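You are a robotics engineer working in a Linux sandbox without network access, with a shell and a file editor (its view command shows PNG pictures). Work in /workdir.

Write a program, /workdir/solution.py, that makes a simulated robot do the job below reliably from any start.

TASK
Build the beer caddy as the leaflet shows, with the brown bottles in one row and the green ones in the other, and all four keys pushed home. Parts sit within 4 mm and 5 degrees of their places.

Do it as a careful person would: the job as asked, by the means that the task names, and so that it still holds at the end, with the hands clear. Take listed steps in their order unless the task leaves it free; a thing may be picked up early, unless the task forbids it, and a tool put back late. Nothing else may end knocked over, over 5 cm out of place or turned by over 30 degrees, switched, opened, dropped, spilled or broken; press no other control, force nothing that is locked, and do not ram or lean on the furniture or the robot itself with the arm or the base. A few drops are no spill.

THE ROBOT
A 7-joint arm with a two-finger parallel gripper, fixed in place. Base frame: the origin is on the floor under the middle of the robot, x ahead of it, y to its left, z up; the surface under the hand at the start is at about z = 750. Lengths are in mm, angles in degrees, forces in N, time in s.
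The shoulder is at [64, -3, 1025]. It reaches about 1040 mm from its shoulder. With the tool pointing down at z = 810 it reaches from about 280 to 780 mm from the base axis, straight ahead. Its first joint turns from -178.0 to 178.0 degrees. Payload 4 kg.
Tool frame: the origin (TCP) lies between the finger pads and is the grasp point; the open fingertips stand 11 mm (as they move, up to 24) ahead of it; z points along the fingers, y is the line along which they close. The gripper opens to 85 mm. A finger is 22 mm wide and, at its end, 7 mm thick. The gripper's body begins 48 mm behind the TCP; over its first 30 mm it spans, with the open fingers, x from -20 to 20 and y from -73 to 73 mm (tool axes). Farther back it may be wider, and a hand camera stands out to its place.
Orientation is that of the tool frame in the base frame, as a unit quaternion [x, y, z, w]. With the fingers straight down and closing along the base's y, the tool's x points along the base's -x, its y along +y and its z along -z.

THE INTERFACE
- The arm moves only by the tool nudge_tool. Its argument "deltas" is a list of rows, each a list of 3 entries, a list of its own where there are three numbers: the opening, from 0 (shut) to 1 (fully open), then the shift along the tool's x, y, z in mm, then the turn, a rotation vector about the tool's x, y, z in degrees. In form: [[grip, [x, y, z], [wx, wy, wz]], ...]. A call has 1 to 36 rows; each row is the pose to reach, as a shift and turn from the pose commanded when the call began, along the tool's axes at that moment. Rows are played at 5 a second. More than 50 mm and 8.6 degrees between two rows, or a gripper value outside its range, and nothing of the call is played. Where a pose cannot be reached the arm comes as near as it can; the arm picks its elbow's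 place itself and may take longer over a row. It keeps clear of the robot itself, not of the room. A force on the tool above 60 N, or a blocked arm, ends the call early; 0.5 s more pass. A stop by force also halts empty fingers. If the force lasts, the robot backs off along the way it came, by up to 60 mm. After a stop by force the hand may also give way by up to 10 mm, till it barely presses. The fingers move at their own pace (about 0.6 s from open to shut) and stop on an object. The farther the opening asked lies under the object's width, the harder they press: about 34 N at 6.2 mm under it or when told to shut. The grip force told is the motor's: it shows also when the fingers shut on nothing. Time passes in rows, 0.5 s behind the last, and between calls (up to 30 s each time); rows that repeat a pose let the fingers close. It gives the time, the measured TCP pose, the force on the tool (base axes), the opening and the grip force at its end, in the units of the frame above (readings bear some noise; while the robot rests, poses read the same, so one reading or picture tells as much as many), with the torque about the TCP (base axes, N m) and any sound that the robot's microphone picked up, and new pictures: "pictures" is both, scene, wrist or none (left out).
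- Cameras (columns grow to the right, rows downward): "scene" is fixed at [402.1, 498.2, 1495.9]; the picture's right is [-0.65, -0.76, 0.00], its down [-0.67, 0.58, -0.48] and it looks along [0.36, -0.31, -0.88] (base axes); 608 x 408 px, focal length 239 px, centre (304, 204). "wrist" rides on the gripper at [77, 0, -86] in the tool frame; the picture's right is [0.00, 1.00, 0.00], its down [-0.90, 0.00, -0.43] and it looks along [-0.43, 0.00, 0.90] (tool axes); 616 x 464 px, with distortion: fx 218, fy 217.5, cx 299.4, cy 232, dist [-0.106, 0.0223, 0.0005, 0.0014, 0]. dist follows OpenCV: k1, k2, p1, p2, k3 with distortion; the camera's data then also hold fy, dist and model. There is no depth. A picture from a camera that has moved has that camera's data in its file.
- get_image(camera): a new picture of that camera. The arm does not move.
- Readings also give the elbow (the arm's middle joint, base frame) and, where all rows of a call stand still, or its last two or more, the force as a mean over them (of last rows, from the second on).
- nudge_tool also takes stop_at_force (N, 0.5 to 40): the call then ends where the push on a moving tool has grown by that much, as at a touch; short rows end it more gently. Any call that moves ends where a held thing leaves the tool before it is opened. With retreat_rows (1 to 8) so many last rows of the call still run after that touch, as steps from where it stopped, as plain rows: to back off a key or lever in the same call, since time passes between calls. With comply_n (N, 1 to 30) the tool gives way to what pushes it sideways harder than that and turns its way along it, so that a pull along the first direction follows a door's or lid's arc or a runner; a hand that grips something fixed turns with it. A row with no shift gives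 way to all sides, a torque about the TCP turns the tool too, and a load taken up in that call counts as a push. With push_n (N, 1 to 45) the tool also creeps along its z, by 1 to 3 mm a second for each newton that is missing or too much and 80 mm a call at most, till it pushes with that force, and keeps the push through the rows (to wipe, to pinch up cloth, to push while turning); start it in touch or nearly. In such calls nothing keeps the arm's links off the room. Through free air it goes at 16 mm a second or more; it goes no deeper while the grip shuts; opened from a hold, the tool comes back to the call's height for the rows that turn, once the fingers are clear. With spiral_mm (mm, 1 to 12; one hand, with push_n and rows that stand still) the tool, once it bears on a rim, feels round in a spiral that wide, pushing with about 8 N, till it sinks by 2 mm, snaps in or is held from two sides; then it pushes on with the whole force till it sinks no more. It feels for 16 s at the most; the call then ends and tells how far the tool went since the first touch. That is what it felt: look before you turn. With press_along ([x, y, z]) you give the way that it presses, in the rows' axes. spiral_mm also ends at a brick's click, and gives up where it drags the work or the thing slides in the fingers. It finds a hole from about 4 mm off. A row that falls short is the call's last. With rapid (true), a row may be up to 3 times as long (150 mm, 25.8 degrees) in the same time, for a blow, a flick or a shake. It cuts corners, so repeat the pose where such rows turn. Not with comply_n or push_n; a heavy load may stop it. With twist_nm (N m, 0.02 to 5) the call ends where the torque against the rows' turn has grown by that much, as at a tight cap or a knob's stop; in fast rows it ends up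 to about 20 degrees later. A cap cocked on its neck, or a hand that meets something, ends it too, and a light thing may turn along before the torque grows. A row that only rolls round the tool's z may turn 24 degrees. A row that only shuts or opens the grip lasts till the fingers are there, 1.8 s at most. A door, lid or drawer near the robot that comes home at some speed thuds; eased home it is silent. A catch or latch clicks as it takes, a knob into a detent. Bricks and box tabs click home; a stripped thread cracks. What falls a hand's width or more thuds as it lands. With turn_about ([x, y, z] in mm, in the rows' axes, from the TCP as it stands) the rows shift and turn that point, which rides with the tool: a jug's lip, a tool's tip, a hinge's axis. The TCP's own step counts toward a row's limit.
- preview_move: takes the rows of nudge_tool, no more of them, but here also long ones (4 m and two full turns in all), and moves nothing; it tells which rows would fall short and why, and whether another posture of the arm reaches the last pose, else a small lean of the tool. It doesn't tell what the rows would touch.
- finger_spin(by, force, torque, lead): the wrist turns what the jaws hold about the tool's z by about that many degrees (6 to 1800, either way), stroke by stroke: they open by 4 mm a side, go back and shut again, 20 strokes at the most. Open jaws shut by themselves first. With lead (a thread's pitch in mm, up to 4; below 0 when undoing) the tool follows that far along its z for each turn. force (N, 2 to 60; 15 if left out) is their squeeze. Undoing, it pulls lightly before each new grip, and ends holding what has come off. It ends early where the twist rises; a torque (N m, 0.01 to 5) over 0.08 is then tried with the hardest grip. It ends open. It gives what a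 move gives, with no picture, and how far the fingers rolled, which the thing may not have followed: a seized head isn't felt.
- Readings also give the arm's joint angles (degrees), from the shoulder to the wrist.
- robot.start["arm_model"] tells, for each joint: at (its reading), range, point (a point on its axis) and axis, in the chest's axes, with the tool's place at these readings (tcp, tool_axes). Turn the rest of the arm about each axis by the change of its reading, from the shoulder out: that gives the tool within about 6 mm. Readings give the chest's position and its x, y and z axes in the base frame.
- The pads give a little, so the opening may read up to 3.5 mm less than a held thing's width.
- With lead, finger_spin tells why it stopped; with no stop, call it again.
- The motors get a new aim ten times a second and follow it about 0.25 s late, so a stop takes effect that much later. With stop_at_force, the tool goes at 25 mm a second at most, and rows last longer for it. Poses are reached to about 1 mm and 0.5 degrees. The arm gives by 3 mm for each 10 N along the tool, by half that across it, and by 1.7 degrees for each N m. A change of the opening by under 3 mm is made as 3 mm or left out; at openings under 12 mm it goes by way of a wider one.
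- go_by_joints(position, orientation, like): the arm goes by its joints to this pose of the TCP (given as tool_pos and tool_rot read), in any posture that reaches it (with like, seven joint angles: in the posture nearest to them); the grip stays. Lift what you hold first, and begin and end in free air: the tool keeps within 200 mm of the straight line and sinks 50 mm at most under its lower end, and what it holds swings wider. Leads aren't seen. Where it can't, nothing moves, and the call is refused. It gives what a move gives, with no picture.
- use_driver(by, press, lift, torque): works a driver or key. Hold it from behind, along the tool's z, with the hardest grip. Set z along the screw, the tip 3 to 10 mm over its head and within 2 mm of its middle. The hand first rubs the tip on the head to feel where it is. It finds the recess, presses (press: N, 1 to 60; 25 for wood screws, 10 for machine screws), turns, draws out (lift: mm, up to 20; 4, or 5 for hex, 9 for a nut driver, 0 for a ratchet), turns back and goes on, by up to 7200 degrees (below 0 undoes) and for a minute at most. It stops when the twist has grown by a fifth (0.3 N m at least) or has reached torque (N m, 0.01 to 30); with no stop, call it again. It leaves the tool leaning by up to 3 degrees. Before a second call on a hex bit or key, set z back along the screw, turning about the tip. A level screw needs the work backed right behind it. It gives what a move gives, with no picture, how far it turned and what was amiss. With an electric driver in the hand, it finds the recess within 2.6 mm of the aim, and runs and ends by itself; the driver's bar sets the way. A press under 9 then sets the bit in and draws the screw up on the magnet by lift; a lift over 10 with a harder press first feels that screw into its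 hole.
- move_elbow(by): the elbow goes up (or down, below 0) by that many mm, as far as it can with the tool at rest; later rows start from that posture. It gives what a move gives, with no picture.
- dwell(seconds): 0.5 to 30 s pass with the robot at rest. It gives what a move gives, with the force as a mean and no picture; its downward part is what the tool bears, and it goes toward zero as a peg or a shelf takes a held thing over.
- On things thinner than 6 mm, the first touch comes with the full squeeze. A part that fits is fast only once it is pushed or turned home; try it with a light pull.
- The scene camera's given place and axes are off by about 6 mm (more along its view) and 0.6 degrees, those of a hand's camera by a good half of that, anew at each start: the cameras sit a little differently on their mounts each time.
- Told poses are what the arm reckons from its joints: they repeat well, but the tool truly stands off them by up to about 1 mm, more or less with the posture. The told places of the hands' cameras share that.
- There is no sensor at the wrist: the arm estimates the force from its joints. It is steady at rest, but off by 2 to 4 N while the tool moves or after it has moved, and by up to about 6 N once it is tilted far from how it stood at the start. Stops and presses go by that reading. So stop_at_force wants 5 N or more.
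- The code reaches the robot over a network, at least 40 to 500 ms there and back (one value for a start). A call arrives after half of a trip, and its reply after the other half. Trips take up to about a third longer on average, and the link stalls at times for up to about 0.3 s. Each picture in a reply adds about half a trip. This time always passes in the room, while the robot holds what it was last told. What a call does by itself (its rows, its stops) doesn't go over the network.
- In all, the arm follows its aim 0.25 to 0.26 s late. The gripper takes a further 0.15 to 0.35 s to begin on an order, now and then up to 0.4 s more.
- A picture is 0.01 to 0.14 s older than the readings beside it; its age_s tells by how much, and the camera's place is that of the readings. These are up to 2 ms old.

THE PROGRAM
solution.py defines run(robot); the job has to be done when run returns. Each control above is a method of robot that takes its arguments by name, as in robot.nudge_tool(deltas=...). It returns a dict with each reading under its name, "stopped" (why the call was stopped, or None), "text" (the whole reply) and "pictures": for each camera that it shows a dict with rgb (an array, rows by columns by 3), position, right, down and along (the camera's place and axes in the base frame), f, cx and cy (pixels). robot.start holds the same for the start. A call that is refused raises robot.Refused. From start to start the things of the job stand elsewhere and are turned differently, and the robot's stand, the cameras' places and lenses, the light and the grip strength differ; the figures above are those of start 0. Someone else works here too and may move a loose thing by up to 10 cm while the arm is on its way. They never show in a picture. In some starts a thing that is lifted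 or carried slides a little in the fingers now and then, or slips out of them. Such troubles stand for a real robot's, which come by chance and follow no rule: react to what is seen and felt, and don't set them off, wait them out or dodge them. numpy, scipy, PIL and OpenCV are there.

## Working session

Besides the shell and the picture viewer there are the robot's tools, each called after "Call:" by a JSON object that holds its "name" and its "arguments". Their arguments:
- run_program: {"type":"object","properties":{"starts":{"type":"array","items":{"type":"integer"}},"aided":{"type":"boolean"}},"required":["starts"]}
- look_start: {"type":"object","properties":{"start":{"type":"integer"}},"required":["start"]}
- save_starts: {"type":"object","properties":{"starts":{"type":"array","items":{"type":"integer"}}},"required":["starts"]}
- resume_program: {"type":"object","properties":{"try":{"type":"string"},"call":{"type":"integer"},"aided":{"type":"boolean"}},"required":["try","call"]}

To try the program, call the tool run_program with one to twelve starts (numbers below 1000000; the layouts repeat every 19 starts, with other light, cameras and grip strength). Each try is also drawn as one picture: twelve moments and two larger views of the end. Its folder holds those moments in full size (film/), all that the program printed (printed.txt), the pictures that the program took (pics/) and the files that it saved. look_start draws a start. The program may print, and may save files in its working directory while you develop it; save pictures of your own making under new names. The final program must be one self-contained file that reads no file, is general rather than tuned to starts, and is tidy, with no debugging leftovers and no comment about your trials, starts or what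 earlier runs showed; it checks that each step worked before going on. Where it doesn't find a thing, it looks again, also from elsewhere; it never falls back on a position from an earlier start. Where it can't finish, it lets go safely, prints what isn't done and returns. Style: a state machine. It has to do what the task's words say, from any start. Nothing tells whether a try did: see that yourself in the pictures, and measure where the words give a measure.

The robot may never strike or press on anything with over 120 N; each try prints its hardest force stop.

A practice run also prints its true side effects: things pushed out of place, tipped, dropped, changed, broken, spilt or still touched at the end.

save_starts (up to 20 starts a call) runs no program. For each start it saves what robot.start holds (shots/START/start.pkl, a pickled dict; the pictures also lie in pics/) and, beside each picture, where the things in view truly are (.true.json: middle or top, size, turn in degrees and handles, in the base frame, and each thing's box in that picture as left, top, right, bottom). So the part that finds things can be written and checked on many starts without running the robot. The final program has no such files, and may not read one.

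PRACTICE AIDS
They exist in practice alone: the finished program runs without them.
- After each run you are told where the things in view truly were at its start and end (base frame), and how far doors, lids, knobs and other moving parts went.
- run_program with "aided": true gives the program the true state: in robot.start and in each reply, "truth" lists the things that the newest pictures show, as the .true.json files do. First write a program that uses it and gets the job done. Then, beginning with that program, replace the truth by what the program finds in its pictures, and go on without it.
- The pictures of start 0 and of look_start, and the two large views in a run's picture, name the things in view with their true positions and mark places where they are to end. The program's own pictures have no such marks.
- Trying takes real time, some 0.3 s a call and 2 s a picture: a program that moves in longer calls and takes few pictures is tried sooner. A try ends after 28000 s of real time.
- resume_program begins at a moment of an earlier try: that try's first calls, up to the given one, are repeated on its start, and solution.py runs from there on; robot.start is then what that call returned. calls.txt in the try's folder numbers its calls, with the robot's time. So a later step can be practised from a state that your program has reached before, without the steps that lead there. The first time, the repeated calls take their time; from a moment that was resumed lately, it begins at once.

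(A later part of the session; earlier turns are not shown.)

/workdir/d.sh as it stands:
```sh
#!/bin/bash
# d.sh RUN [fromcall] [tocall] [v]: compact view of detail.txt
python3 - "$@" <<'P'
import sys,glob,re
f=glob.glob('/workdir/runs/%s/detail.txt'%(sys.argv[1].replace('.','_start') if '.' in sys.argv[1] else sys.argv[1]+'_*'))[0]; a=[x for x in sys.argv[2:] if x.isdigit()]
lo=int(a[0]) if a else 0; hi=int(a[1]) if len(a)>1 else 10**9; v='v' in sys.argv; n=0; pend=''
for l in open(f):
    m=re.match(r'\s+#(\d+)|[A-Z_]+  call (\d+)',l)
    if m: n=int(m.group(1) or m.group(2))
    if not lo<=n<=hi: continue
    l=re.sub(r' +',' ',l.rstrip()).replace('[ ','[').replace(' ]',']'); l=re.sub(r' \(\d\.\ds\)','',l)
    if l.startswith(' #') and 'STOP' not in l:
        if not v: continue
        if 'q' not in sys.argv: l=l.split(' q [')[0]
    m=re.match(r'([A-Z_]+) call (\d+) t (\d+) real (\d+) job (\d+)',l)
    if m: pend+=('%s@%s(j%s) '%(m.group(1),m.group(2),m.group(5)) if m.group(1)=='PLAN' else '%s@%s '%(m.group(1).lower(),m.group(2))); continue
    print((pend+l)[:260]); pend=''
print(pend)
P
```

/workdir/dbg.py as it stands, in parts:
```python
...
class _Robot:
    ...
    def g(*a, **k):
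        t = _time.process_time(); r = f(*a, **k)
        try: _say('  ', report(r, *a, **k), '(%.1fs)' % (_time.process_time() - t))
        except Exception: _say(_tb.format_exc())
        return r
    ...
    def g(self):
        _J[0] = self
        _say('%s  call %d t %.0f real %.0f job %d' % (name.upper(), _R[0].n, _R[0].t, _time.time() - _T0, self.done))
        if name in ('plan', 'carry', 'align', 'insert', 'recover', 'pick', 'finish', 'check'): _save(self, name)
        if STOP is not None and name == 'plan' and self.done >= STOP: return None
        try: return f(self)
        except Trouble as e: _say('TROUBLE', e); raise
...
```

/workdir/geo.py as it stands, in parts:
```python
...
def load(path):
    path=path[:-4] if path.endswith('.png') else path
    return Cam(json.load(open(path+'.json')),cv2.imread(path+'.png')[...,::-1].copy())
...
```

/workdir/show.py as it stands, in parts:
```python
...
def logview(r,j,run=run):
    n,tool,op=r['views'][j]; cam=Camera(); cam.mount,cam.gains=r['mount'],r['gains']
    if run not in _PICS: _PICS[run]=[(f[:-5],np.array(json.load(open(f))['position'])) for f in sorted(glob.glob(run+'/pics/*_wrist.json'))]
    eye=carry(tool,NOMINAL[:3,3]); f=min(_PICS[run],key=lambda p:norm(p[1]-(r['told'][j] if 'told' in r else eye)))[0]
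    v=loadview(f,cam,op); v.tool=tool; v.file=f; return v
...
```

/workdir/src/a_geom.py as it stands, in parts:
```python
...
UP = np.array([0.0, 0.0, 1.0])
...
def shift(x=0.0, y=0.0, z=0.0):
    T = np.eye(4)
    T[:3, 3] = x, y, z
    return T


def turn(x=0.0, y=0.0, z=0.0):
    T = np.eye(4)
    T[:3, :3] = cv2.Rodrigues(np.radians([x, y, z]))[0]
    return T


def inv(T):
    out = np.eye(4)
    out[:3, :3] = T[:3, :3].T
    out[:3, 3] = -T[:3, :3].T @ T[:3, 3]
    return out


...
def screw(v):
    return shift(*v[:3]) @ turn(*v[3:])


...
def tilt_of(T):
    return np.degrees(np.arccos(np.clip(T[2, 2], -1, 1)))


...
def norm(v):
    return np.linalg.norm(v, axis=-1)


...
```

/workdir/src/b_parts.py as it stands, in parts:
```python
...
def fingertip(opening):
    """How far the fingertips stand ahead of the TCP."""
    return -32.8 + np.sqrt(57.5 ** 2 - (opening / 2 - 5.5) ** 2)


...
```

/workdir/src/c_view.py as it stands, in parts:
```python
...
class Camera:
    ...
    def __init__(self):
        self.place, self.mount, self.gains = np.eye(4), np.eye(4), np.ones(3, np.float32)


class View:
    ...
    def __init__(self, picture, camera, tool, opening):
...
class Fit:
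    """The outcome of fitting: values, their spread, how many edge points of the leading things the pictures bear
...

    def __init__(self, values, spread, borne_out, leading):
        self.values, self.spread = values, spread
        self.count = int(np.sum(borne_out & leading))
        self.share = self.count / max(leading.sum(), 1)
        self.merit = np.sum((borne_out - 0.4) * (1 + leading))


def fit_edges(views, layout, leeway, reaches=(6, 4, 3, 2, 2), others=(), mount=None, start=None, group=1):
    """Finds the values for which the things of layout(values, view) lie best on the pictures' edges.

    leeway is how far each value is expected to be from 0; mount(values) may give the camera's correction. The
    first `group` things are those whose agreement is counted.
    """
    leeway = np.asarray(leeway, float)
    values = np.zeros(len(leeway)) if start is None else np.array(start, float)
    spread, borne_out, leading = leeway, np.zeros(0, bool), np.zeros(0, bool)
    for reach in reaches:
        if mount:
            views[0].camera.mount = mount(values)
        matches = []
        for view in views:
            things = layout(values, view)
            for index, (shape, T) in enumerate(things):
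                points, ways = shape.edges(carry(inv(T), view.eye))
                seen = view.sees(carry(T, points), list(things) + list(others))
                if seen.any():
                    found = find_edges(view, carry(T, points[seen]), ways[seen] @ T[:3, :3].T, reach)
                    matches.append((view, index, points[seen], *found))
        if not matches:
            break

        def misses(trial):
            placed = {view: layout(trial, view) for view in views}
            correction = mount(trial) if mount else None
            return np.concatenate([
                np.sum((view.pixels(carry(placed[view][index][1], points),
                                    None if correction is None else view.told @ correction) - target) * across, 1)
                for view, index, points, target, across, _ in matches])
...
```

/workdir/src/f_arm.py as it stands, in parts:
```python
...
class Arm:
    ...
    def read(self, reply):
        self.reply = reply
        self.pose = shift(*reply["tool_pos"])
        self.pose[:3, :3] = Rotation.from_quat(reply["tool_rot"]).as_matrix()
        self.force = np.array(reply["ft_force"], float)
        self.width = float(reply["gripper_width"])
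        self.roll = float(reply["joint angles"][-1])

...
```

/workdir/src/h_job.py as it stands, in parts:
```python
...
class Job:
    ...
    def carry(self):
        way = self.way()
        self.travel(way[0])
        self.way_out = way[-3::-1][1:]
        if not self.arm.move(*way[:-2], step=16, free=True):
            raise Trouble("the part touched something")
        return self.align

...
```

View /workdir/v/a.png

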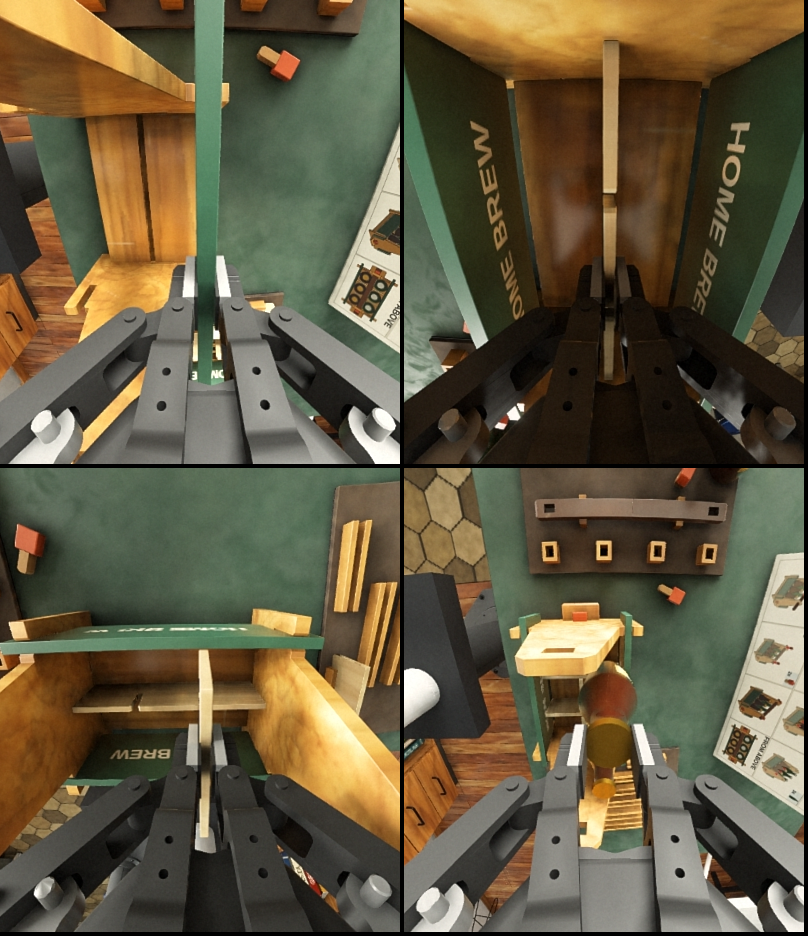

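```bash
cd /workdir; cat > holds.py <<'E'
import sys; _a=sys.argv; sys.argv=['x','017.1']; exec(open('show.py').read().split("if __name__")[0]); sys.argv=_a
import re,time
KINDS={k.shape:k for k in (floor_kind,end_kind,side_kind,long_kind,short_kind,handle_kind,key_kind,brown_kind)}
def records(pattern,name='hold'):
    for run in sorted(glob.glob('/workdir/runs/'+pattern)):
        if not os.path.exists(run+'/log.pkl'): continue
        L=pickle.load(open(run+'/log.pkl','rb')); txt=open(run+'/detail.txt').read()
        for i,r in enumerate(L):
            if r['name']!=name or 'told' not in r: continue
            m=re.search(r'\[%d\] %s pic.*?T-est \[(.*?)\] yaw \S+ tilt (\d+)/(\S+)'%(i,name),txt)
            if not m: continue
            th=[(globals()[n],T) for n,T in r['things']]
            yield '%s.%s[%d]'%(run.split('/')[-1][:3],run.split('start')[-1],i),r['things'][0][0],r,run,th,np.array(m.group(1).split(),float),float(m.group(2))
E
cat > t23.py <<'E'
exec(open('holds.py').read())
for tag,name,r,run,th,d,tilt in records('01[67]_*'):
    if name not in sys.argv[1:]: continue
    v=logview(r,0,run); shape,pose=th[0]; held=inv(v.tool)@pose; true=carry(pose,shape.centre+d)
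    down=v.tool[:3,:3].T@-UP; t=time.time(); fits=[]
    for sl in (0,5,10,16):
        for sw in (0,4,-4,8,-8,12,-12):
            s=np.r_[sl*down,0,sw,0]
            f=fit_edges([v],lambda x,vw:[(shape,vw.tool@screw(x+s)@held)],(3,0.3,6,0.2,5,0.3),(6,4,3,2,2),th[1:])
            f.values=f.values+s; fits.append(f)
    fits.sort(key=lambda f:-f.merit); f=fits[0]; P=v.tool@screw(f.values)@held
    alt=next((g for g in fits if norm((g.values-f.values)[[0,2,4]])>3),f)
    print(tag,name,'xzp',f.values[[0,2,4]].round(1),'sd',f.spread[[0,2,4]].round(1),'sh %.2f n %d'%(f.share,f.count),'T-est',((true-carry(P,shape.centre))@P[:3,:3]).round(1),'tilt %d/%.1f'%(tilt,tilt_of(P)),'| alt',alt.values[[0,2,4]].round(0),'%.0f'%(f.merit-alt.merit),'%.0fs'%(time.time()-t))
E
python3 t23.py SIDE LONG SHORT END FLOOR HANDLE
```

```text
017.0[6] FLOOR xzp [-0.1  0.1 -0. ] sd [0.4 0.6 0.9] sh 0.94 n 117 T-est [-0.2 -0.5 -0.1] tilt 0/0.1 | alt [ -1.   9. -27.] 52 1s
017.0[8] END xzp [ 0.4 -0.3 -0.2] sd [0.7 0.6 0.3] sh 0.94 n 191 T-est [ 0.8  0.8 -0.4] tilt 0/0.2 | alt [ 2.  4. -1.] 0 1s
017.0[9] END xzp [ 1.8  6.6 -0.7] sd [0.8 1.1 0.3] sh 0.91 n 186 T-est [1.3 0.3 6.3] tilt 0/0.9 | alt [ 0. -0. -0.] 6 1s
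017.0[12] END xzp [ 0.3 -0.2 -0.1] sd [0.8 0.6 0.3] sh 0.93 n 188 T-est [ 0.5  0.2 -0.5] tilt 0/0.4 | alt [ 1.  4. -0.] 6 1s
017.0[13] END xzp [-0.2  0.2  0.1] sd [0.5 0.6 0.2] sh 0.93 n 189 T-est [ 0.2  0.6 -0.2] tilt 1/0.6 | alt [ 1.  5. -0.] 14 1s
017.0[32] SIDE xzp [-0.   2.   1.3] sd [3.  1.8 1.4] sh 0.97 n 70 T-est [1.1 0.2 2.7] tilt 0/1.4 | alt [-0. -1. -1.] 7 0s
017.0[35] SIDE xzp [-0.1  3.5  1.7] sd [3.  2.1 1.6] sh 0.97 n 69 T-est [ 1.  -0.7  4.2] tilt 0/1.6 | alt [-0.  1.  0.] 6 0s
017.0[38] LONG xzp [-0.6  2.1  0.4] sd [0.2 0.7 0.5] sh 0.97 n 95 T-est [1.2 0.9 3. ] tilt 0/0.6 | alt [ 0. -2. -2.] 11 1s
017.0[41] SHORT xzp [ 0.7  4.2 -1.8] sd [1.3 3.3 1.6] sh 0.97 n 68 T-est [0.5 0.4 3.3] tilt 2/3.0 | alt [ 2.  1. -2.] 4 0s
017.0[44] SHORT xzp [ 1.1  4.6 -2.3] sd [1.2 3.3 1.5] sh 0.96 n 67 T-est [ 1.  -0.   3.7] tilt 2/3.4 | alt [ 0. -0. -0.] 0 0s
017.0[67] HANDLE xzp [-0.2  0.3 -0.2] sd [0.6 1.  0.9] sh 0.92 n 68 T-est [-0.7  0.9  0.1] tilt 0/0.2 | alt [ 3.  7. -7.] 44 0s
017.1[12] FLOOR xzp [-0.2  0.2  0.3] sd [0.7 1.  0.7] sh 0.90 n 135 T-est [-1.6 -1.7 -1. ] tilt 1/0.6 | alt [  1.   5. -13.] 87 0s
017.1[14] END xzp [ 0.  -0.1 -0. ] sd [0.7 0.8 0.3] sh 0.96 n 168 T-est [ 0.7  0.  -0.6] tilt 0/0.2 | alt [ 1.  3. -0.] 8 0s
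017.1[15] END xzp [-0.2  0.3  0. ] sd [0.6 0.6 0.2] sh 0.92 n 162 T-est [ 0.3  0.5 -0.5] tilt 1/0.6 | alt [ 1.  5. -0.] 6 0s
017.1[18] END xzp [ 0.1 -0.1 -0. ] sd [0.6 0.6 0.3] sh 0.94 n 166 T-est [ 0.7  0.3 -0.6] tilt 0/0.5 | alt [ 1.  4. -0.] 9 0s
017.1[19] END xzp [ 0.1 -0.1 -0. ] sd [0.6 0.6 0.3] sh 0.94 n 166 T-est [ 0.5 -0.2 -0.7] tilt 1/0.7 | alt [ 1.  5. -0.] 1 0s
017.1[33] SIDE xzp [ 0.  -0.7 -0.4] sd [3.  1.9 1.5] sh 1.00 n 70 T-est [-0.9 -0.8 -1. ] tilt 0/0.5 | alt [-0.  3.  3.] 2 0s
017.1[36] SIDE xzp [-0.1  1.4  0.7] sd [3.  2.1 1.5] sh 0.99 n 71 T-est [ 0.7 -0.7  1.1] tilt 0/0.8 | alt [-0.  4.  3.] 2 0s
017.1[39] LONG xzp [ 0.6  1.5 -4.3] sd [0.4 0.8 0.8] sh 0.97 n 117 T-est [ 0.6  0.5 -1.2] tilt 3/4.1 | alt [-0.  4. -2.] 8 0s
017.1[40] LONG xzp [-0.2  0.5 -1.3] sd [0.3 0.7 0.5] sh 0.98 n 122 T-est [-0.8  0.8 -0.3] tilt 0/2.1 | alt [-1.  3.  1.] 4 0s
017.1[43] SHORT xzp [-1.7 -1.6  3. ] sd [0.8 2.2 0.7] sh 1.00 n 75 T-est [ 0.8  0.1 -4.7] tilt 5/4.1 | alt [ 0. -0.  0.] 8 0s
017.1[46] SHORT xzp [-0.2  0.9  0. ] sd [0.9 2.3 0.8] sh 1.00 n 83 T-est [-0.2 -0.3 -0.2] tilt 2/2.3 | alt [ 1.  4. -2.] 2 0s
017.2[12] FLOOR xzp [-0.5  0.7  3.2] sd [0.5 0.8 0.9] sh 0.88 n 104 T-est [-2.  -0.1 -0.9] tilt 4/3.1 | alt [ 2.  3. -7.] 38 0s
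017.2[14] END xzp [ 2.7  1.8 -4.8] sd [0.5 0.8 0.2] sh 0.93 n 172 T-est [-0.7  1.5  0.8] tilt 6/5.7 | alt [ 3. -3. -5.] 14 0s
017.2[15] END xzp [ 3.7  1.4 -5. ] sd [0.5 0.8 0.2] sh 0.93 n 172 T-est [-0.4  0.7  1.4] tilt 7/6.2 | alt [ 4. -4. -5.] 10 0s
017.2[16] END xzp [ 5.1 -6.4 -3.9] sd [0.6 0.8 0.2] sh 0.90 n 164 T-est [-0.1  1.   1.5] tilt 5/4.7 | alt [ 4. -3. -4.] 3 0s
017.2[19] END xzp [-2.3 13.8 -0.5] sd [0.9 2.2 0.3] sh 0.89 n 160 T-est [ 2.7  2.1 15.2] tilt 2/2.2 | alt [-1. 10. -1.] 6 0s
017.2[20] END xzp [ 0.4 -0.3 -0.1] sd [0.7 0.7 0.2] sh 0.94 n 172 T-est [-0.7  1.4  1.1] tilt 3/2.6 | alt [-2. 12. -0.] 20 0s
017.2[21] END xzp [-2.8 13.5 -0.2] sd [1.1 3.7 0.3] sh 0.87 n 214 T-est [ 2.9  1.6 14. ] tilt 3/2.9 | alt [-2.  9. -0.] 1 0s
017.2[22] END xzp [-3.1  9.8 -7.5] sd [1.7 2.  0.5] sh 0.34 n 79 T-est [-11.6  18.5  31.4] tilt 12/7.6 | alt [-6. 13. -7.] 15 0s
017.3[10] FLOOR xzp [-0.1  0.1 -0.7] sd [0.5 0.7 0.9] sh 0.90 n 118 T-est [-0.7  0.2 -2. ] tilt 0/0.9 | alt [ -1.   8. -28.] 68 0s
017.3[12] END xzp [ 0.3 -0.3 -0.1] sd [0.6 0.7 0.2] sh 0.93 n 169 T-est [ 0.1  0.  -1.2] tilt 0/0.5 | alt [ 0.  6. -0.] 13 0s
017.3[13] END xzp [ 0.1 -0.2 -0. ] sd [0.6 0.7 0.2] sh 0.89 n 162 T-est [-0.3  0.2 -1. ] tilt 1/0.6 | alt [ 0. 12. -0.] 16 0s
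017.3[16] END xzp [ 0.2  2.4 -0.2] sd [0.8 0.8 0.3] sh 0.90 n 161 T-est [0.3 0.3 1.1] tilt 0/0.3 | alt [-0.  9.  0.] 43 0s
017.3[17] END xzp [-0.1 -0.1  0. ] sd [0.8 0.6 0.3] sh 0.93 n 165 T-est [-0.8  0.3 -1. ] tilt 0/0.3 | alt [-0. 10. -0.] 16 0s
017.3[28] SIDE xzp [-0.2  3.5  2.4] sd [3.  1.7 1.3] sh 0.97 n 76 T-est [-0.   0.2  3.5] tilt 0/2.4 | alt [0. 1. 1.] 9 0s
017.3[31] SIDE xzp [0.  1.9 1.7] sd [3.  1.7 1.3] sh 0.97 n 75 T-est [0.9 0.7 2.4] tilt 0/1.7 | alt [ 0. -1. -1.] 10 0s
017.3[34] LONG xzp [ 0.4 -1.9 -1.5] sd [0.2 0.5 0.5] sh 0.96 n 91 T-est [-0.2 -0.6 -0.5] tilt 0/2.0 | alt [-0.  3.  3.] 2 0s
017.3[37] SHORT xzp [-0.5  1.6  0.3] sd [0.9 2.6 0.8] sh 1.00 n 73 T-est [-0.6  0.3  1.8] tilt 3/2.5 | alt [ 2.  3. -3.] 2 0s
017.3[40] SHORT xzp [-0.2  5.2  4.8] sd [0.2 1.2 0.2] sh 0.98 n 81 T-est [ 1.7 -0.2  3.9] tilt 2/5.5 | alt [2. 7. 6.] 11 0s
017.3[62] HANDLE xzp [-0.2  0.2  0.1] sd [0.7 1.2 1.7] sh 0.84 n 61 T-est [-1.4 -0.9  0.5] tilt 0/0.2 | alt [-1.  4. -6.] 8 0s
```

```bash
cd /workdir; ./d.sh 017.2 27 35 v | cut -c1-150; ./d.sh 017.2 53 60 v | cut -c1-150; ls runs/017_start2; grep -n "33" runs/017_start2/calls.txt | head -3 | cut -c1-900; python3 - <<'E'
import json,glob
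for k in range(0,19,2):
    d=json.load(open(glob.glob(f'/workdir/shots/{k}/pics/*scene.json')[0])); print(k,[round(x) for x in d['position']],[round(x,2) for x in d['along']],round(d['f']))
E
```

```text
 #27 rows 8 sf None p [607.9 -22.1 829.] F [-0.5 0.4 1.3] w 85.2
 [5] refit pic 28 floor d [-0.3 0. 0.] sh 0.98 n 328 T-est [-0.2 -1.9 0.] yaw 0.2 tilt 0/0.0
 #29 rows 2 sf None p [607.6 -22.3 829.3] F [-0.5 0.2 1.2] w 76.5
 #30 rows 8 sf 10 p [606.5 -21.9 779.1] F [0.2 -1.4 1.4] w 76.5
 #31 rows 1 sf None p [606.8 -21.9 779.6] F [0.2 -1. 0.7] w 60.0
 #32 rows 7 sf 25 p [607.4 -21.5 824.7] F [-0.2 -1.3 -2.3] w 60.0
carry@32  #33 rows 28 sf None p [607.2 -21.3 1053.3] F [0.1 -1. 0.3] w 7.2
 #33 STOP stopped in row 7: the held thing left the tool; the commande {'heard': 'thud'} [0.1 -1. 0.3]
TROUBLE the arm was stopped on its way
recover@33  #34 rows 1 sf None p [607.2 -21.6 1053.8] F [-0.1 -0.8 0.7] w 76.5
 #35 rows 4 sf 30 p [607.3 -21.3 1068.5] F [0.5 -1. -1.] w 76.5
survey@35 
 #54 rows 2 sf None p [648.7 -54.3 829.] F [0.9 -0.3 -0.3] w 76.5
 #55 rows 8 sf 10 p [648.2 -54.5 779.4] F [2. -0.1 1.6] w 75.9
 #56 rows 1 sf None p [648.6 -54.7 779.8] F [2.1 -0.2 4.1] w 60.0
 #57 rows 7 sf 25 p [648.2 -54.3 823.9] F [1.1 -0.4 -2.2] w 60.0
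carry@57  #58 rows 27 sf None p [445.2 -167.7 825.6] F [2. -0.6 -0.9] w 60.0
 #59 rows 4 sf None p [444.7 -168.2 797.9] F [0.9 -0.8 -2.] w 60.0
align@59  UNEXPECTED caddy floor [445.0, -53.0, 774.0] yaw -90.0 tilt 4 off 7
 [12] hold pic 60 xzp [-1.1 -0.7 0.] sd [0.6 1. 0.7] cad [0. 0. 0. 0. 0.] sh 0.71 n 80 T-est [-2.6 -0.1 -7.9] yaw 0.2 tilt 4/0.1 | T-est [-76.7 63.7 1
insert@60 
calls.txt
detail.txt
film
film.png
log.pkl
pics
printed.txt
solution.py
st
33:33 84.7 s nudge_tool
56:56 133.6 s nudge_tool
133:133 292.9 s get_image
0 [402, 498, 1496] [0.36, -0.31, -0.88] 239
2 [53, -497, 1337] [0.53, 0.55, -0.65] 237
4 [403, -645, 1494] [0.28, 0.59, -0.76] 280
6 [400, -647, 1496] [-0.1, 0.58, -0.81] 248
8 [222, -497, 1496] [0.37, 0.52, -0.77] 267
10 [54, -498, 1337] [0.7, 0.29, -0.65] 232
12 [54, -498, 1337] [0.71, 0.29, -0.64] 257
14 [54, -497, 1337] [0.66, 0.52, -0.54] 298
16 [223, 498, 1497] [0.58, -0.38, -0.72] 258
18 [398, -495, 1494] [-0.2, 0.56, -0.8] 245
```

```bash
cd /workdir; ./d.sh 017.0 24 70 | cut -c1-200 | head -24; echo; ./d.sh 017.3 378 396 v q | cut -c1-170; cat runs/017_start3/printed.txt | cut -c1-300
```

```text
 mount [-1.18, 2.95, 4.78, 0.17, 0.09, 0.62] (array([512.9, 130.6]), np.float64(25.16), 'T-est [-0.7 0.8 0.] yaw -0.2 tilt 0/0.0')
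 site (array([470. , 99.9]), 90)
PLAN@26(j0)  plan set down the floor: floor at [512.9 130.6 763.] tilt 0 g0 -> [470. 99.9 750.]
inspect@26 pick@26  [5] refit pic 28 floor d [0.1 0.5 -0.] sh 0.99 n 376 T-est [-0.9 0.4 0.] yaw -0.1 tilt 0/0.0
carry@32 align@34  [6] hold pic 35 xzp [-0.8 0. -0.1] sd [0.3 0.5 0.5] cad [0. 0. 0. 0. 0.] sh 0.93 n 115 T-est [-0.1 -0.5 -0.2] yaw 0.1 tilt 0/0.1 | T-est [-52.6 -10.8 18.]
insert@35  touch beyond 0.2
release@39 PLAN@41(j0)  plan end: end at [533. -294.1 892.] tilt 0 g0 -> [102. 0. 0.]
inspect@41 pick@41  [7] refit pic 43 end d [-0.2 0.8 -0.2] sh 0.90 n 197 T-est [-0.8 -0.8 0.] yaw 0.2 tilt 0/0.0
carry@47 align@49  [8] hold pic 50 xzp [0.3 -0.3 0.1] sd [0.5 0.5 0.2] cad [0.1 0.4 -0.3 -0.2 0.] sh 0.95 n 180 T-est [0.7 0.8 -0.1] yaw 0.1 tilt 0/0.1 | T-est [-0.2 -1.2 0.3]
insert@50  touch beyond -0.2
 [9] hold pic 57 xzp [-0.3 -0.2 -0.1] sd [0.4 0.4 0.2] cad [-0.4 -0.2 0.1 0. 0.] sh 0.89 n 180 T-est [0.8 0.4 -0.3] yaw 0.3 tilt 0/0.3 | T-est [0.2 -1. -0.1]
release@57 verify@59  [10] seat pic 60 d [-2.2 -0.4 -0.4 1.3 0.9 -2.1] cad [-0.5 0.1 -0. 0. 0. 0.] sh 0.86 n 373 T-est [-0.2 -2.9 0.5] yaw 2.3 tilt 0/1.6
PLAN@60(j1)  plan end: end at [529.2 -337.9 892.] tilt 0 g0 -> [-102. 0. 0.]
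inspect@60 pick@60  [11] refit pic 62 end d [-0.1 0.6 -0.] sh 0.85 n 188 T-est [-1. -0.8 0.] yaw 0.0 tilt 0/0.0
carry@66 align@69  UNEXPECTED wedge key [454.0, 287.0, 761.0] yaw -89.0 tilt 84 off 19
 [12] hold pic 70 xzp [0.3 -0.2 -0.2] sd [0.7 0.5 0.2] cad [0.3 -0.1 0.3 -0.1 0. -0.] sh 0.93 n 189 T-est [0.4 0.3 -0.3] yaw 0.3 tilt 0/0.3 | T-est [-0.6 -1. -0.3]
insert@70 

 #378 rows 4 sf 14 p [516. -147.6 1012.] F [-0.2 -0.8 -0.5] w 22.1 q [24 46 86 83 -46 93 -42]
 #379 rows 10 sf 14 p [517.7 -138.4 1012.2] F [-1. -1.6 -0.7] w 22.1 q [26 46 87 83 -46 92 -43]
 #380 rows 12 sf 16 p [523.4 -105.4 1011.5] F [-1.2 0.5 -1.2] w 22.1 q [30 46 88 84 -46 93 -46]
release@380  #381 rows 1 sf None p [523.5 -105.4 1011.6] F [-0.6 0.5 -0.6] w 37.9 q [30 46 88 84 -46 93 -46]
 #382 rows 8 sf 15 p [522.8 -104.9 1062.5] F [-0.3 -0.4 0.5] w 37.9 q [29 44 89 76 -44 99 -49]
verify@382  [63] seat pic 383 d [0.7 -0. 0.9 -0.3 0.1 0.1] cad [0.3 0.3 0.5 -0.1 0. 0.1 0.] sh 0.91 n 141 T-est [0.2 -0.1 -1.4] yaw 0.2 tilt 0/0.3
PLAN@383(j16)  plan handle key: key at [679.5 -99.6 757.] tilt 90 g22 -> [115.4 0. 232.]
inspect@383  #384 rows 13 sf None p [672.4 -85.3 913.5] F [-1.3 -0.8 -0.2] w 37.9 q [17 60 70 58 -55 90 -24]
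 #386 rows 21 sf None p [689.4 -82.1 867.6] F [-1.1 -0.8 0.] w 37.9 q [15 71 56 34 -28 96 74]
 [64] key pic 387 score 0.68 at [679.6 -99.6 757.] z [-100. 0. 0.] T-est [-0. -0.4 -0.4] yaw 0.5 tilt 90/90.0
pick@387  #388 rows 36 sf None p [686.4 -50.6 927.9] F [-0.1 0.3 0.5] w 37.9 q [31 72 87 48 -45 94 -77]
 #389 rows 5 sf None p [686.7 -50.8 822.4] F [-1.3 0.4 -0.3] w 37.9 q [33 80 84 55 -49 84 -78]
 [65] refit pic 390 key d [-0.3 0.2 0.1] sh 0.91 n 75 T-est [-0. 0.8 -0.5] yaw -26.2 tilt 90/90.0
 #391 rows 2 sf None p [686.7 -50.9 822.3] F [-1.3 0.4 -0.5] w 34.1 q [33 80 84 55 -49 84 -78]
 #392 rows 8 sf 10 p [683.8 -74.6 781.] F [-1.1 -0.1 -0.4] w 34.1 q [32 83 83 58 -51 79 -76]
 #392 STOP {'the forearm leant on something, up to 12 N': ''} [-1.1 -0.1 -0.4]
 #393 rows 1 sf None p [683.9 -74. 780.8] F [-1.5 0. 0.] w 22.1 q [32 83 82 58 -51 79 -76]
 #393 STOP {'the forearm leant on something, up to 10 N': ''} [-1.5 0. 0.]
 #394 rows 7 sf 25 p [683.3 -75. 824.5] F [-0.8 -0.3 -0.7] w 22.1 q [31 79 83 57 -48 82 -76]
 #394 STOP {'the forearm leant on something, up to 9 N': ''} [-0.8 -0.3 -0.7]
carry@394  #395 rows 25 sf None p [516.9 -141.8 1085.3] F [1.4 1.5 -1.8] w 22.1 q [-32 43 26 68 -60 118 -48]
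 #396 rows 4 sf None p [519.6 -123.3 1059.5] F [1.7 -0.5 -1.4] w 22.1 q [-36 42 15 73 -55 109 -48]
align@396  [66] hold pic 397 xzp [0.5 1.6 -0.] sd [0.6 0.8 0.7] cad [-0.3 -0.5 0.2 0.1 2.7 0.2 0.] sh 0.74 n 35 T-est [1.2 0.5 0.4] yaw 0.3 tilt 1/0.3 | T-est [0.2 0.2 -0

END job 18 calls 475 t 1050 real 1068
```

```bash
cd /workdir; for s in 0 1 3; do grep -E "^   #[0-9]+ rows (1[5-9]|[23][0-9]) " runs/017_start$s/detail.txt | sed -E 's/.*#([0-9]+) .* q \[ *(.*)\]/\1 \2/' | awk '{printf "%s:%s/%s ",$1,$4,$8}' | cut -c1-900; echo; done; ./d.sh 017.0 0 20 | cut -c1-150 | head -5;  ./d.sh 017.0 46 60 v | cut -c1-100 | grep "#"
```

```text
3:46/107 21:28/22 23:12/91 27:24/22 33:8/69 42:38/40 48:36/19 61:37/44 67:10/6 68:13/-28 83:-16/87 86:3/11 92:33/114 104:51/64 112:67/-17 127:36/9 129:23/84 131:12/133 133:55/-70 134:54/-113 142:34/55 143:26/122 156:47/-61 163:23/38 178:39/40 184:20/87 198:41/46 204:14/75 218:39/37 224:55/-69 225:51/-71 236:35/25 242:36/0 254:38/34 260:36/-2 275:45/-107 282:63/-94 296:28/-4 302:25/71 316:33/5 322:36/69 336:6/132 342:25/104 356:35/15 362:42/76 376:48/9 382:59/94 400:61/94 419:58/94 443:28/152 449:84/23 456:95/-33 463:71/-1 465:52/118 473:76/-32 

3:-10/89 21:-13/-4 23:-33/61 27:-5/-24 34:11/-82 50:-4/-21 56:-26/32 65:22/-120 72:-6/22 85:25/-123 91:-19/-13 107:2/-99 109:-8/-45 115:13/-32 127:-22/-58 129:-37/41 137:-12/-85 149:-25/60 152:-16/-78 158:-19/39 171:8/43 177:-14/82 191:8/47 197:-15/87 211:8/41 217:4/-74 218:9/-89 233:6/-74 234:6/-74 236:10/-88 247:2/26 253:-3/-2 265:6/38 271:-4/-5 283:-6/-106 290:-8/-104 304:-16/-134 310:2/83 322:0/83 342:-2/82 362:-4/82 364:22/-119 

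3:-52/75 21:-33/33 24:-53/83 26:-20/-43 28:-24/-63 30:-37/8 38:-10/-95 47:-30/-7 53:-46/34 62:-35/22 68:-39/-2 81:-32/27 87:-50/-44 101:-35/-59 111:-37/-77 123:-40/-98 125:-61/67 134:-46/26 146:-34/9 153:-49/59 167:-32/10 173:-56/52 187:-30/2 193:-21/-91 194:-11/-111 205:-27/-1 211:-31/-23 223:-26/0 229:-30/-24 241:-25/-140 247:-41/71 261:-8/-133 268:-1/-116 282:-24/-11 288:-34/51 302:16/-116 308:38/92 324:36/22 330:48/59 344:51/-2 350:56/99 364:24/158 370:77/16 377:86/-41 386:56/74 388:87/-77 395:26/-48 413:2/-80 415:-16/55 417:-14/-42 423:17/-95 424:23/-120 435:-15/83 438:-44/102 444:7/59 455:17/-47 463:-23/54 

rise@1 survey@2  mount [0.81, 3.43, 4.83, 0.23, -0.13, 0.54] (array([513.1, 130.6]), np.float64(25.2), 'T-est [-0.8 0.9 0.] yaw -0.2 tilt 0/0.0')
 [0] key pic 18 score 0.90 at [439.5 283.6 772.] z [0. 0. 100.] T-est [0. 0.6 0.] yaw -0.5 tilt 0/0.0
 [1] key pic 18 score 0.79 at [717.4 402.1 772.] z [0. 0. 100.] T-est [0.3 0.3 0.] yaw -1.1 tilt 0/0.0
 [2] key pic 18 score 0.98 at [545.4 340.6 780.] z [0. 0. 100.] T-est [0.2 0.5 0.] yaw -1.3 tilt 0/0.0
 [3] key pic 18 score 0.96 at [448.7 329.1 780.] z [0. 0. 100.] T-est [-0.6 0.4 0.] yaw -0.6 tilt 0/0.0
 #46 rows 1 sf None p [533.4 -293.2 1012.9] F [-0.5 -1.4 0.7] w 12.0
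 #47 rows 7 sf 25 p [533. -293.2 1057.9] F [-0.5 -0.6 -2.4] w 12.0
carry@47  #48 rows 18 sf None p [470.2 -64.8 1050.3] F [-0.9 0.1 -2.7] w 12.0
 #49 rows 5 sf None p [470. -52.1 1014.7] F [-1.7 -0.1 -2.] w 12.0
insert@50  #51 rows 4 sf 12.0 p [470. -47.4 1008.7] F [-1. -1.4 0.7] w 12.0
 #52 rows 3 sf 19.0 p [470. -47.6 1004.6] F [-1.6 -0.9 5.] w 12.0
 #53 rows 2 sf None p [469.6 -47.2 1004.7] F [-1.2 -0.7 1.4] w 12.0
 #54 rows 2 sf 14 p [469.6 -45.5 1004.8] F [-2.2 -0.7 1.1] w 12.0
 #55 rows 10 sf 14 p [470.3 -35.9 1004.7] F [-2.6 -0.7 1.9] w 12.0
 #56 rows 9 sf 16 p [470.7 -0.5 1005.] F [-1.5 -2.5 0.2] w 12.0
release@57  #58 rows 1 sf None p [470.1 -0.1 1004.8] F [-1. -2. 0.2] w 27.6
 #59 rows 8 sf 15 p [469.6 -0.1 1054.7] F [-1.6 1. -0.2] w 27.6
```

```bash
cd /workdir; python3 - <<'E'
import re
p='src/c_view.py'; s=open(p).read()
s=s.replace('''    def __init__(self, values, spread, borne_out, leading):
        self.values, self.spread = values, spread
        self.count = int(np.sum(borne_out & leading))
        self.share = self.count / max(leading.sum(), 1)
        self.merit = np.sum((borne_out - 0.4) * (1 + leading))
''','''    def __init__(self, values, spread, borne_out, leading, ways):
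        self.values, self.spread = values, spread
        self.count = int(np.sum(borne_out & leading))
        self.share = self.count / max(leading.sum(), 1)
        self.support = np.sum(borne_out & ~leading) / max(np.sum(~leading), 1)
        self.merit = np.sum((borne_out - 0.4) * (1 + leading))
        self.borne_out, self.ways = borne_out, ways
''')
s=s.replace("spread, borne_out, leading = leeway, np.zeros(0, bool), np.zeros(0, bool)","spread, borne_out, leading, directions = leeway, np.zeros(0, bool), np.zeros(0, bool), np.zeros((0, 3))")
s=s.replace("        matches = []\n","        matches, turned = [], []\n")
s=s.replace('''                    matches.append((view, index, points[seen], *found))
''','''                    matches.append((view, index, points[seen], *found))
                    turned.append(ways[seen] @ T[:3, :3].T)
''')
s=s.replace('''    if mount:
        views[0].camera.mount = mount(values)
    return Fit(values, spread, borne_out, leading)''','''        directions = np.vstack(turned)
    if mount:
        views[0].camera.mount = mount(values)
    return Fit(values, spread, borne_out, leading, directions)''')
open(p,'w').write(s)
p='holds.py'; s=open(p).read()
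s=s.replace("yield '%s","x=re.search(r'\\[%d\\] hold pic \\d+ xzp \\[(.*?)\\]'%i,txt); r['xzp']=np.array(x.group(1).split(),float) if x else None\n            yield '%s")
open(p,'w').write(s)
E
cat > t23.py <<'E'
exec(open('holds.py').read())
W={'FLOOR':60,'END':12,'SIDE':9,'LONG':6,'SHORT':6,'HANDLE':22,'KEY':18,'BOTTLE':28}
def fit_grip(v,shape,held,width,others,across):
    down=v.tool[:3,:3].T@-UP
    pads=shift(z=fingertip(width)-11)@turn(y=np.degrees(np.arctan2(down[0],down[2])))
    def one(slide,swivel,lee,pen):
        s=np.r_[0,0,slide,0,swivel,0]
        f=fit_edges([v],lambda x,vw:[(shape,vw.tool@pads@screw(x+s)@inv(pads)@held)],lee,(5,3,2,2),others)
        f.values=f.values+s; f.held=pads@screw(f.values)@inv(pads)@held
        cross=np.abs(f.ways@v.tool[:3,1])>0.95
        f.merit=np.sum((f.borne_out-0.5)*(1+CW*cross))/np.sqrt(max(len(cross),1))-pen-max(0,-f.values[2]-1)*.3-(f.values[0]/across)**2*.1; f.cr='%d/%d'%(f.borne_out[cross].sum(),cross.sum()); return f
    h0=one(0,0,(.7,.3,.8,.2,.5,.3),0)
    h1=max((one(sl,sw,(across,.3,3,.2,2.5,.3),PEN+sl/40+abs(sw)/30) for sl in (0,4,8,12,17) for sw in (0,3,-3,6,-6,9,-9,13,-13)),key=lambda f:f.merit)
    return h0,h1
CW,PEN=3,0.6
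last=None
for tag,name,r,run,th,d,tilt in records('01[67]_*'):
    if name not in sys.argv[1:]: continue
    v=logview(r,0,run); shape,pose=th[0]; x=r['xzp']; held=inv(screw([x[0],0,x[1],0,x[2],0]))@inv(v.tool)@pose; true=carry(pose,shape.centre+d)
    t=time.time(); h0,h1=fit_grip(v,shape,held,W[name],th[1:],3 if name in('KEY','BOTTLE') else .6)
    f=max(h0,h1,key=lambda f:f.merit); P=v.tool@f.held
    print(tag,name,'H0 %.2f %s H1 %.2f %s %s dm %.1f'%(h0.share,h0.cr,h1.share,h1.cr,h1.values[[0,2,4]].round(1),h1.merit-h0.merit),'SLID' if f is h1 else '','T-est',((true-carry(P,shape.centre))@P[:3,:3]).round(1)[[0,2]],'tilt %d/%.1f'%(tilt,tilt_of(P)))
E
python3 t23.py SIDE LONG SHORT END FLOOR HANDLE
```

```text
017.0[6] FLOOR H0 0.95 48/48 H1 0.95 48/48 [-0.4 -0.5  0.6] dm -0.6  T-est [ 0.1 -0.2] tilt 0/0.0
017.0[8] END H0 0.95 25/34 H1 0.96 26/34 [ 0.1 -0.1  0.2] dm -0.4  T-est [0.7 0. ] tilt 0/0.1
017.0[9] END H0 0.90 22/38 H1 0.90 21/38 [-0.  -0.4 -0.2] dm -0.9  T-est [ 0.8 -0.4] tilt 0/0.4
017.0[12] END H0 0.93 28/38 H1 0.93 28/38 [ 0.2 -0.1 -0.2] dm -0.6  T-est [ 0.4 -0.2] tilt 0/0.4
017.0[13] END H0 0.93 28/38 H1 0.94 28/38 [-0.3 -0.2 -0.1] dm -0.4  T-est [ 0.3 -0.4] tilt 1/0.6
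017.0[32] SIDE H0 0.97 0/0 H1 0.97 0/0 [-0.   0.6  0.1] dm -0.5  T-est [0.3 0.4] tilt 0/0.0
017.0[35] SIDE H0 0.97 0/0 H1 0.97 0/0 [-0.   2.4  0.5] dm -0.7  T-est [0.1 0.4] tilt 0/0.1
017.0[38] LONG H0 0.91 6/14 H1 0.99 15/16 [0.6 2.6 0.4] dm 2.6 SLID T-est [1.1 2.9] tilt 0/0.5
017.0[41] SHORT H0 0.97 2/4 H1 0.97 2/4 [ 0.  -0.5 -0.5] dm -0.6  T-est [ 0.8 -0.2] tilt 2/2.4
017.0[44] SHORT H0 1.00 4/4 H1 1.00 4/4 [-0.  -0.5 -0.4] dm -0.6  T-est [1.  0.1] tilt 2/2.1
017.0[67] HANDLE H0 0.92 21/21 H1 0.92 21/21 [ 0.   1.  -0.2] dm -0.6  T-est [-0.4  0. ] tilt 0/0.0
017.1[12] FLOOR H0 0.89 44/48 H1 0.90 42/44 [-0.2 -1.1  1. ] dm -0.4  T-est [-1.2 -1.8] tilt 1/0.4
017.1[14] END H0 0.95 26/34 H1 0.95 26/34 [ 0.2 -0.1  0.3] dm -0.6  T-est [ 0.6 -0.2] tilt 0/0.1
017.1[15] END H0 0.93 30/34 H1 0.92 30/34 [0.  0.7 0.1] dm -0.7  T-est [ 0.3 -0.8] tilt 1/0.6
017.1[18] END H0 0.94 25/34 H1 0.94 24/34 [ 0.2 -0.4  0.5] dm -0.8  T-est [ 0.6 -0.3] tilt 0/0.6
017.1[19] END H0 0.94 24/34 H1 0.94 24/34 [ 0.  -0.  -0.1] dm -0.6  T-est [ 0.5 -0.6] tilt 1/0.7
017.1[33] SIDE H0 0.96 0/0 H1 0.99 0/0 [-0.  -0.4  0.5] dm -0.4  T-est [-0.6  0.1] tilt 0/0.1
017.1[36] SIDE H0 0.97 0/0 H1 0.99 0/0 [-0.   0.4  0.3] dm -0.5  T-est [ 0.3 -0.2] tilt 0/0.1
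017.1[39] LONG H0 0.72 7/12 H1 0.96 13/14 [ 0.2  2.6 -4.1] dm 3.5 SLID T-est [ 0.8 -1.4] tilt 3/3.7
017.1[40] LONG H0 0.96 11/12 H1 0.97 11/12 [-0.1  0.5 -0.6] dm -0.2  T-est [ 1.2 -2.2] tilt 0/0.4
017.1[43] SHORT H0 0.96 0/4 H1 1.00 4/4 [ 0.1 -1.   3.4] dm 0.7 SLID T-est [ 0.4 -3.7] tilt 5/4.1
017.1[46] SHORT H0 1.00 4/4 H1 1.00 4/4 [ 0.1 -0.6  0. ] dm -0.6  T-est [-0.1 -0.8] tilt 2/2.3
017.2[12] FLOOR H0 0.70 23/48 H1 0.91 47/48 [-0.5 -1.   3.6] dm 8.7 SLID T-est [-1.2 -0.9] tilt 4/3.6
017.2[14] END H0 0.59 16/35 H1 0.94 24/35 [-0.   2.1 -5.5] dm 5.9 SLID T-est [-0.5  1.2] tilt 6/5.6
017.2[15] END H0 0.59 14/35 H1 0.92 23/35 [ 0.6  4.2 -5.3] dm 5.4 SLID T-est [-0.1  4.2] tilt 7/5.4
017.2[16] END H0 0.71 12/35 H1 0.76 21/35 [ 0.6  1.6 -3.9] dm 1.8 SLID T-est [ 1.  10.3] tilt 5/3.9
017.2[19] END H0 0.82 18/34 H1 0.87 21/33 [ 0.1 -2.7 -0.9] dm 0.2 SLID T-est [-0.1 -0.5] tilt 2/2.1
017.2[20] END H0 0.92 23/34 H1 0.93 23/34 [ 0.2 -0.4 -0.3] dm -0.6  T-est [-0.6  1.5] tilt 3/2.6
017.2[21] END H0 0.89 13/34 H1 0.89 13/34 [ 0.8  4.4 -0. ] dm 0.6 SLID T-est [1.  6.1] tilt 3/2.9
017.2[22] END H0 0.23 4/36 H1 0.38 15/36 [ 0.1  1.  -8.1] dm 3.5 SLID T-est [-12.9  21.6] tilt 12/8.1
017.3[10] FLOOR H0 0.90 44/48 H1 0.91 44/48 [ 0.   0.4 -1.3] dm -0.5  T-est [-0.4 -0.5] tilt 0/0.2
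017.3[12] END H0 0.93 21/34 H1 0.93 21/34 [-0.3 -1.2 -0.8] dm -0.6  T-est [ 0.3 -0.6] tilt 0/0.3
017.3[13] END H0 0.89 22/35 H1 0.89 22/35 [ 0.  -0.5  0.1] dm -0.6  T-est [-0.3 -0.7] tilt 1/0.6
017.3[16] END H0 0.89 20/33 H1 0.90 21/33 [ 0.2 -1.  -0. ] dm -0.3  T-est [-0.1 -0.6] tilt 0/0.3
017.3[17] END H0 0.93 23/34 H1 0.93 23/34 [-0.2 -0.9 -0.1] dm -0.5  T-est [-0.8 -0.9] tilt 0/0.3
017.3[28] SIDE H0 0.97 0/0 H1 0.99 0/0 [-0.   2.9  1.9] dm -0.5  T-est [-1.2 -0.1] tilt 0/0.0
017.3[31] SIDE H0 0.97 0/0 H1 0.99 0/0 [0.  0.6 0.4] dm -0.5  T-est [-0.2  0.3] tilt 0/0.1
017.3[34] LONG H0 0.89 8/16 H1 0.96 14/16 [-0.  -1.  -1.7] dm 1.7 SLID T-est [-0.2 -0.3] tilt 0/1.9
017.3[37] SHORT H0 1.00 4/4 H1 1.00 4/4 [-0.1 -0.8 -0.3] dm -0.7  T-est [-0.  -0.1] tilt 3/2.5
017.3[40] SHORT H0 0.98 4/4 H1 1.00 4/4 [-0.2 -0.3 -0.3] dm -0.5  T-est [-0.4  0.5] tilt 2/2.3
017.3[62] HANDLE H0 0.79 10/21 H1 0.80 13/21 [ 0.2 -1.   2.8] dm 0.4 SLID T-est [-0.3  5.1] tilt 0/2.6
```

```bash
cd /workdir; python3 t23.py BOTTLE KEY | cut -c1-125 | awk 'NR%2==0 || /SLID/' | head -48
```

```text
017.0[17] KEY H0 0.79 16/25 H1 0.98 25/26 [-3.7  4.2  2. ] dm 4.1 SLID T-est [2.  3.8] tilt 1/2.2
017.0[20] KEY H0 0.33 15/29 H1 0.54 25/29 [-2.6  0.6  1.4] dm 5.1 SLID T-est [1.1 0.8] tilt 1/1.3
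017.0[25] KEY H0 0.86 20/26 H1 0.98 25/26 [-0.8  0.5  0.2] dm 2.5 SLID T-est [-0.4  0.2] tilt 1/0.1
017.0[28] KEY H0 0.81 21/28 H1 0.92 24/28 [ 0.1  0.8 -3. ] dm 1.2 SLID T-est [0.6 0.6] tilt 1/2.8
017.0[29] KEY H0 0.75 16/28 H1 0.94 25/28 [ 1.1  1.2 -4.2] dm 4.2 SLID T-est [0.4 0. ] tilt 1/4.0
017.0[47] BOTTLE H0 0.64 4/6 H1 0.64 5/6 [-0.4 -0.8  0.6] dm -0.2  T-est [ 0.6 -0.3] tilt 0/0.3
017.0[53] BOTTLE H0 0.78 9/9 H1 0.88 9/9 [-0.4  0.7  0.9] dm 0.2 SLID T-est [0.1 0.5] tilt 1/0.8
017.0[71] KEY H0 0.45 16/29 H1 0.51 21/29 [-2.2  1.7  2.9] dm 1.7 SLID T-est [2.2 2. ] tilt 1/2.8
017.1[23] KEY H0 0.76 19/29 H1 0.92 27/29 [-2.2  0.   2.2] dm 3.9 SLID T-est [1.8 0.3] tilt 0/2.2
017.1[27] KEY H0 0.82 20/28 H1 0.96 27/28 [-3.6  2.3  4. ] dm 3.1 SLID T-est [2.9 2.2] tilt 1/4.1
017.1[30] KEY H0 0.43 19/28 H1 0.53 24/28 [-0.1  0.8 -3.6] dm 2.1 SLID T-est [0.5 0.2] tilt 1/3.5
017.1[52] BOTTLE H0 0.18 0/6 H1 0.58 7/8 [-0.6 15.2 -8.3] dm 4.1 SLID T-est [ 1.4 -1.2] tilt 10/8.7
017.1[53] BOTTLE H0 0.17 0/6 H1 0.69 7/8 [-0.4 15.3 -8.6] dm 5.2 SLID T-est [ 2.1 -0.9] tilt 10/9.0
017.1[54] BOTTLE H0 0.32 0/6 H1 0.64 6/7 [ 1.2 12.7 -7.6] dm 3.5 SLID T-est [ 5.3 -2.7] tilt 10/7.5
017.1[55] BOTTLE H0 0.37 3/6 H1 0.71 6/8 [ -0.5   9.6 -11.3] dm 2.4 SLID T-est [ 2.2 -0.9] tilt 12/11.1
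017.1[56] BOTTLE H0 0.36 2/6 H1 0.74 8/9 [  0.    8.  -13.5] dm 3.6 SLID T-est [ 1.  -1.8] tilt 14/13.6
017.1[57] BOTTLE H0 0.09 2/9 H1 0.62 6/9 [ -0.8   9.2 -14.3] dm 5.3 SLID T-est [-1.2  0.5] tilt 14/14.3
017.1[58] BOTTLE H0 0.11 2/9 H1 0.60 6/9 [ -0.7  10.1 -12.9] dm 4.9 SLID T-est [-0.3  0.5] tilt 13/12.8
017.1[59] BOTTLE H0 0.09 1/9 H1 0.71 7/9 [ -0.4   9.7 -10.3] dm 6.6 SLID T-est [ 1.1 -0.7] tilt 11/10.2
017.1[60] BOTTLE H0 0.07 0/9 H1 0.75 6/9 [ 1.  10.  -9.3] dm 7.4 SLID T-est [ 0.4 -1.4] tilt 10/9.4
017.1[61] BOTTLE H0 0.12 2/9 H1 0.66 7/9 [ 1.8 11.5 -9.4] dm 5.6 SLID T-est [ 0.6 -0.8] tilt 10/9.4
017.1[62] BOTTLE H0 0.15 3/9 H1 0.67 6/9 [ 1.6 11.9 -9.5] dm 4.9 SLID T-est [ 1.2 -0.2] tilt 10/9.6
017.3[8] KEY H0 0.64 12/25 H1 0.75 18/25 [-1.1  0.5  1.6] dm 2.2 SLID T-est [-0.1 -0.1] tilt 90/91.5
017.3[21] KEY H0 0.79 18/28 H1 0.92 26/29 [-0.2 -0.1  2.2] dm 3.5 SLID T-est [1.2 0.1] tilt 0/2.1
017.3[25] KEY H0 0.78 24/29 H1 0.88 25/29 [-0.1  0.6 -3.6] dm 0.3 SLID T-est [0.1 0.6] tilt 2/3.5
017.3[43] BOTTLE H0 0.51 3/9 H1 0.73 9/9 [ 0.8  0.5 -1.6] dm 3.3 SLID T-est [0.3 0.4] tilt 1/1.2
017.3[46] BOTTLE H0 0.62 9/9 H1 0.76 9/9 [ 1.6 -1.4 -0.6] dm 0.7 SLID T-est [ 0.2 -1.7] tilt 0/0.6
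017.3[49] BOTTLE H0 0.76 9/9 H1 0.77 9/9 [0.1 0.1 0.3] dm -0.5  T-est [ 0.1 -0.7] tilt 0/0.5
017.3[66] KEY H0 0.53 9/18 H1 0.77 24/28 [-1.6  2.3 -9.7] dm 4.8 SLID T-est [ 4.8 -0. ] tilt 1/9.9
017.3[67] KEY H0 0.74 15/18 H1 0.87 22/23 [-1.7  0.   2. ] dm 1.9 SLID T-est [1.8 0.1] tilt 1/1.9
017.3[68] KEY H0 0.85 16/19 H1 0.84 21/23 [-1.4 -0.9  1.8] dm 0.3 SLID T-est [2.6 0.1] tilt 0/1.8
017.3[72] KEY H0 0.79 16/26 H1 0.92 23/27 [-0.7  1.9 -2.9] dm 2.8 SLID T-est [0.8 1.1] tilt 90/93.0
017.3[78] KEY H0 0.77 16/26 H1 0.91 23/26 [0.6 0.7 4.9] dm 3.4 SLID T-est [-0.9  1.5] tilt 1/4.9
```

```bash
cd /workdir; python3 - <<'E'
import re,glob,collections
R=collections.defaultdict(list);S=collections.defaultdict(list)
for f in sorted(glob.glob('runs/01[0-7]*/detail.txt')):
    job=None
    for l in open(f):
        m=re.search(r'refit pic \d+ (.*?) d \[.*?\] sh (\S+) n (\d+) (?:T-est \[(.*?)\])?',l)
        if m:
            e=max(map(abs,map(float,m.group(4).split()))) if m.group(4) else -1
            R[m.group(1)].append('%s%s'%(m.group(2)[1:] if m.group(2)<'1' else '1','(e%.0f)'%e if e>3 else ''))
        m=re.search(r'plan (.*?):',l)
        if m: job=m.group(1)
        m=re.search(r'seat pic \d+ d \[(.*?)\] cad .*? sh (\S+) n (\d+) (?:T-est \[(.*?)\])?',l)
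        if m:
            d=list(map(float,m.group(1).split())); S[job].append('%s/%.0f/%.0f'%(m.group(2)[1:],sum(x*x for x in d[:3])**.5,sum(x*x for x in d[3:])**.5))
for k,v in R.items(): print(k,' '.join(v))
print()
for k,v in S.items(): print(k,' '.join(v))
E
```

```text
handle .94 .90 .90
key .92 .92 .84 .85 .84 .93 .94 .91 .90 .80 .91 .82 .95 .78 .88 .98 .86 .90 .91 .83 .86 .99
floor .99 .31(e53) .97 .98 .97 .95
end .90 .85 .92 .85 .89 .86 .87 .71
side 1 .96 .99 .99 .96 .95
long divider .93 .94 .89
short divider 1 1 1 .99 1 1
brown bottle .60 .75 .97 .58 .68 .71 .61 1
green bottle .62 .97 .97 .66 .76 1

handle .92/1/1 .91/0/0 .91/1/0
handle key .79/1/1 .77/1/1 .77/1/0 .72/1/1 .83/1/1
end .86/2/3 .85/1/2 .97/1/0 .93/2/0 .73/8/4 .91/1/0 .91/1/0
floor key .94/1/0 .80/1/0 .75/1/0 .98/1/0 .88/0/0 .90/1/0
side .98/1/0 .98/1/0 .92/0/0 .92/0/0 .96/1/0 .95/1/0
long divider .95/1/0 .94/2/1 .95/1/0
short divider .88/1/2 .96/4/1 .89/2/2 .00/1/0 .94/0/1 .89/4/1
brown bottle .84/1/1 .84/2/1 .86/1/0 .83/1/1 .82/1/0 .66/3/1 .92/1/0
green bottle .75/1/0 .92/1/0 .85/7/4 .81/2/0 .80/1/0 .00/3/0
```

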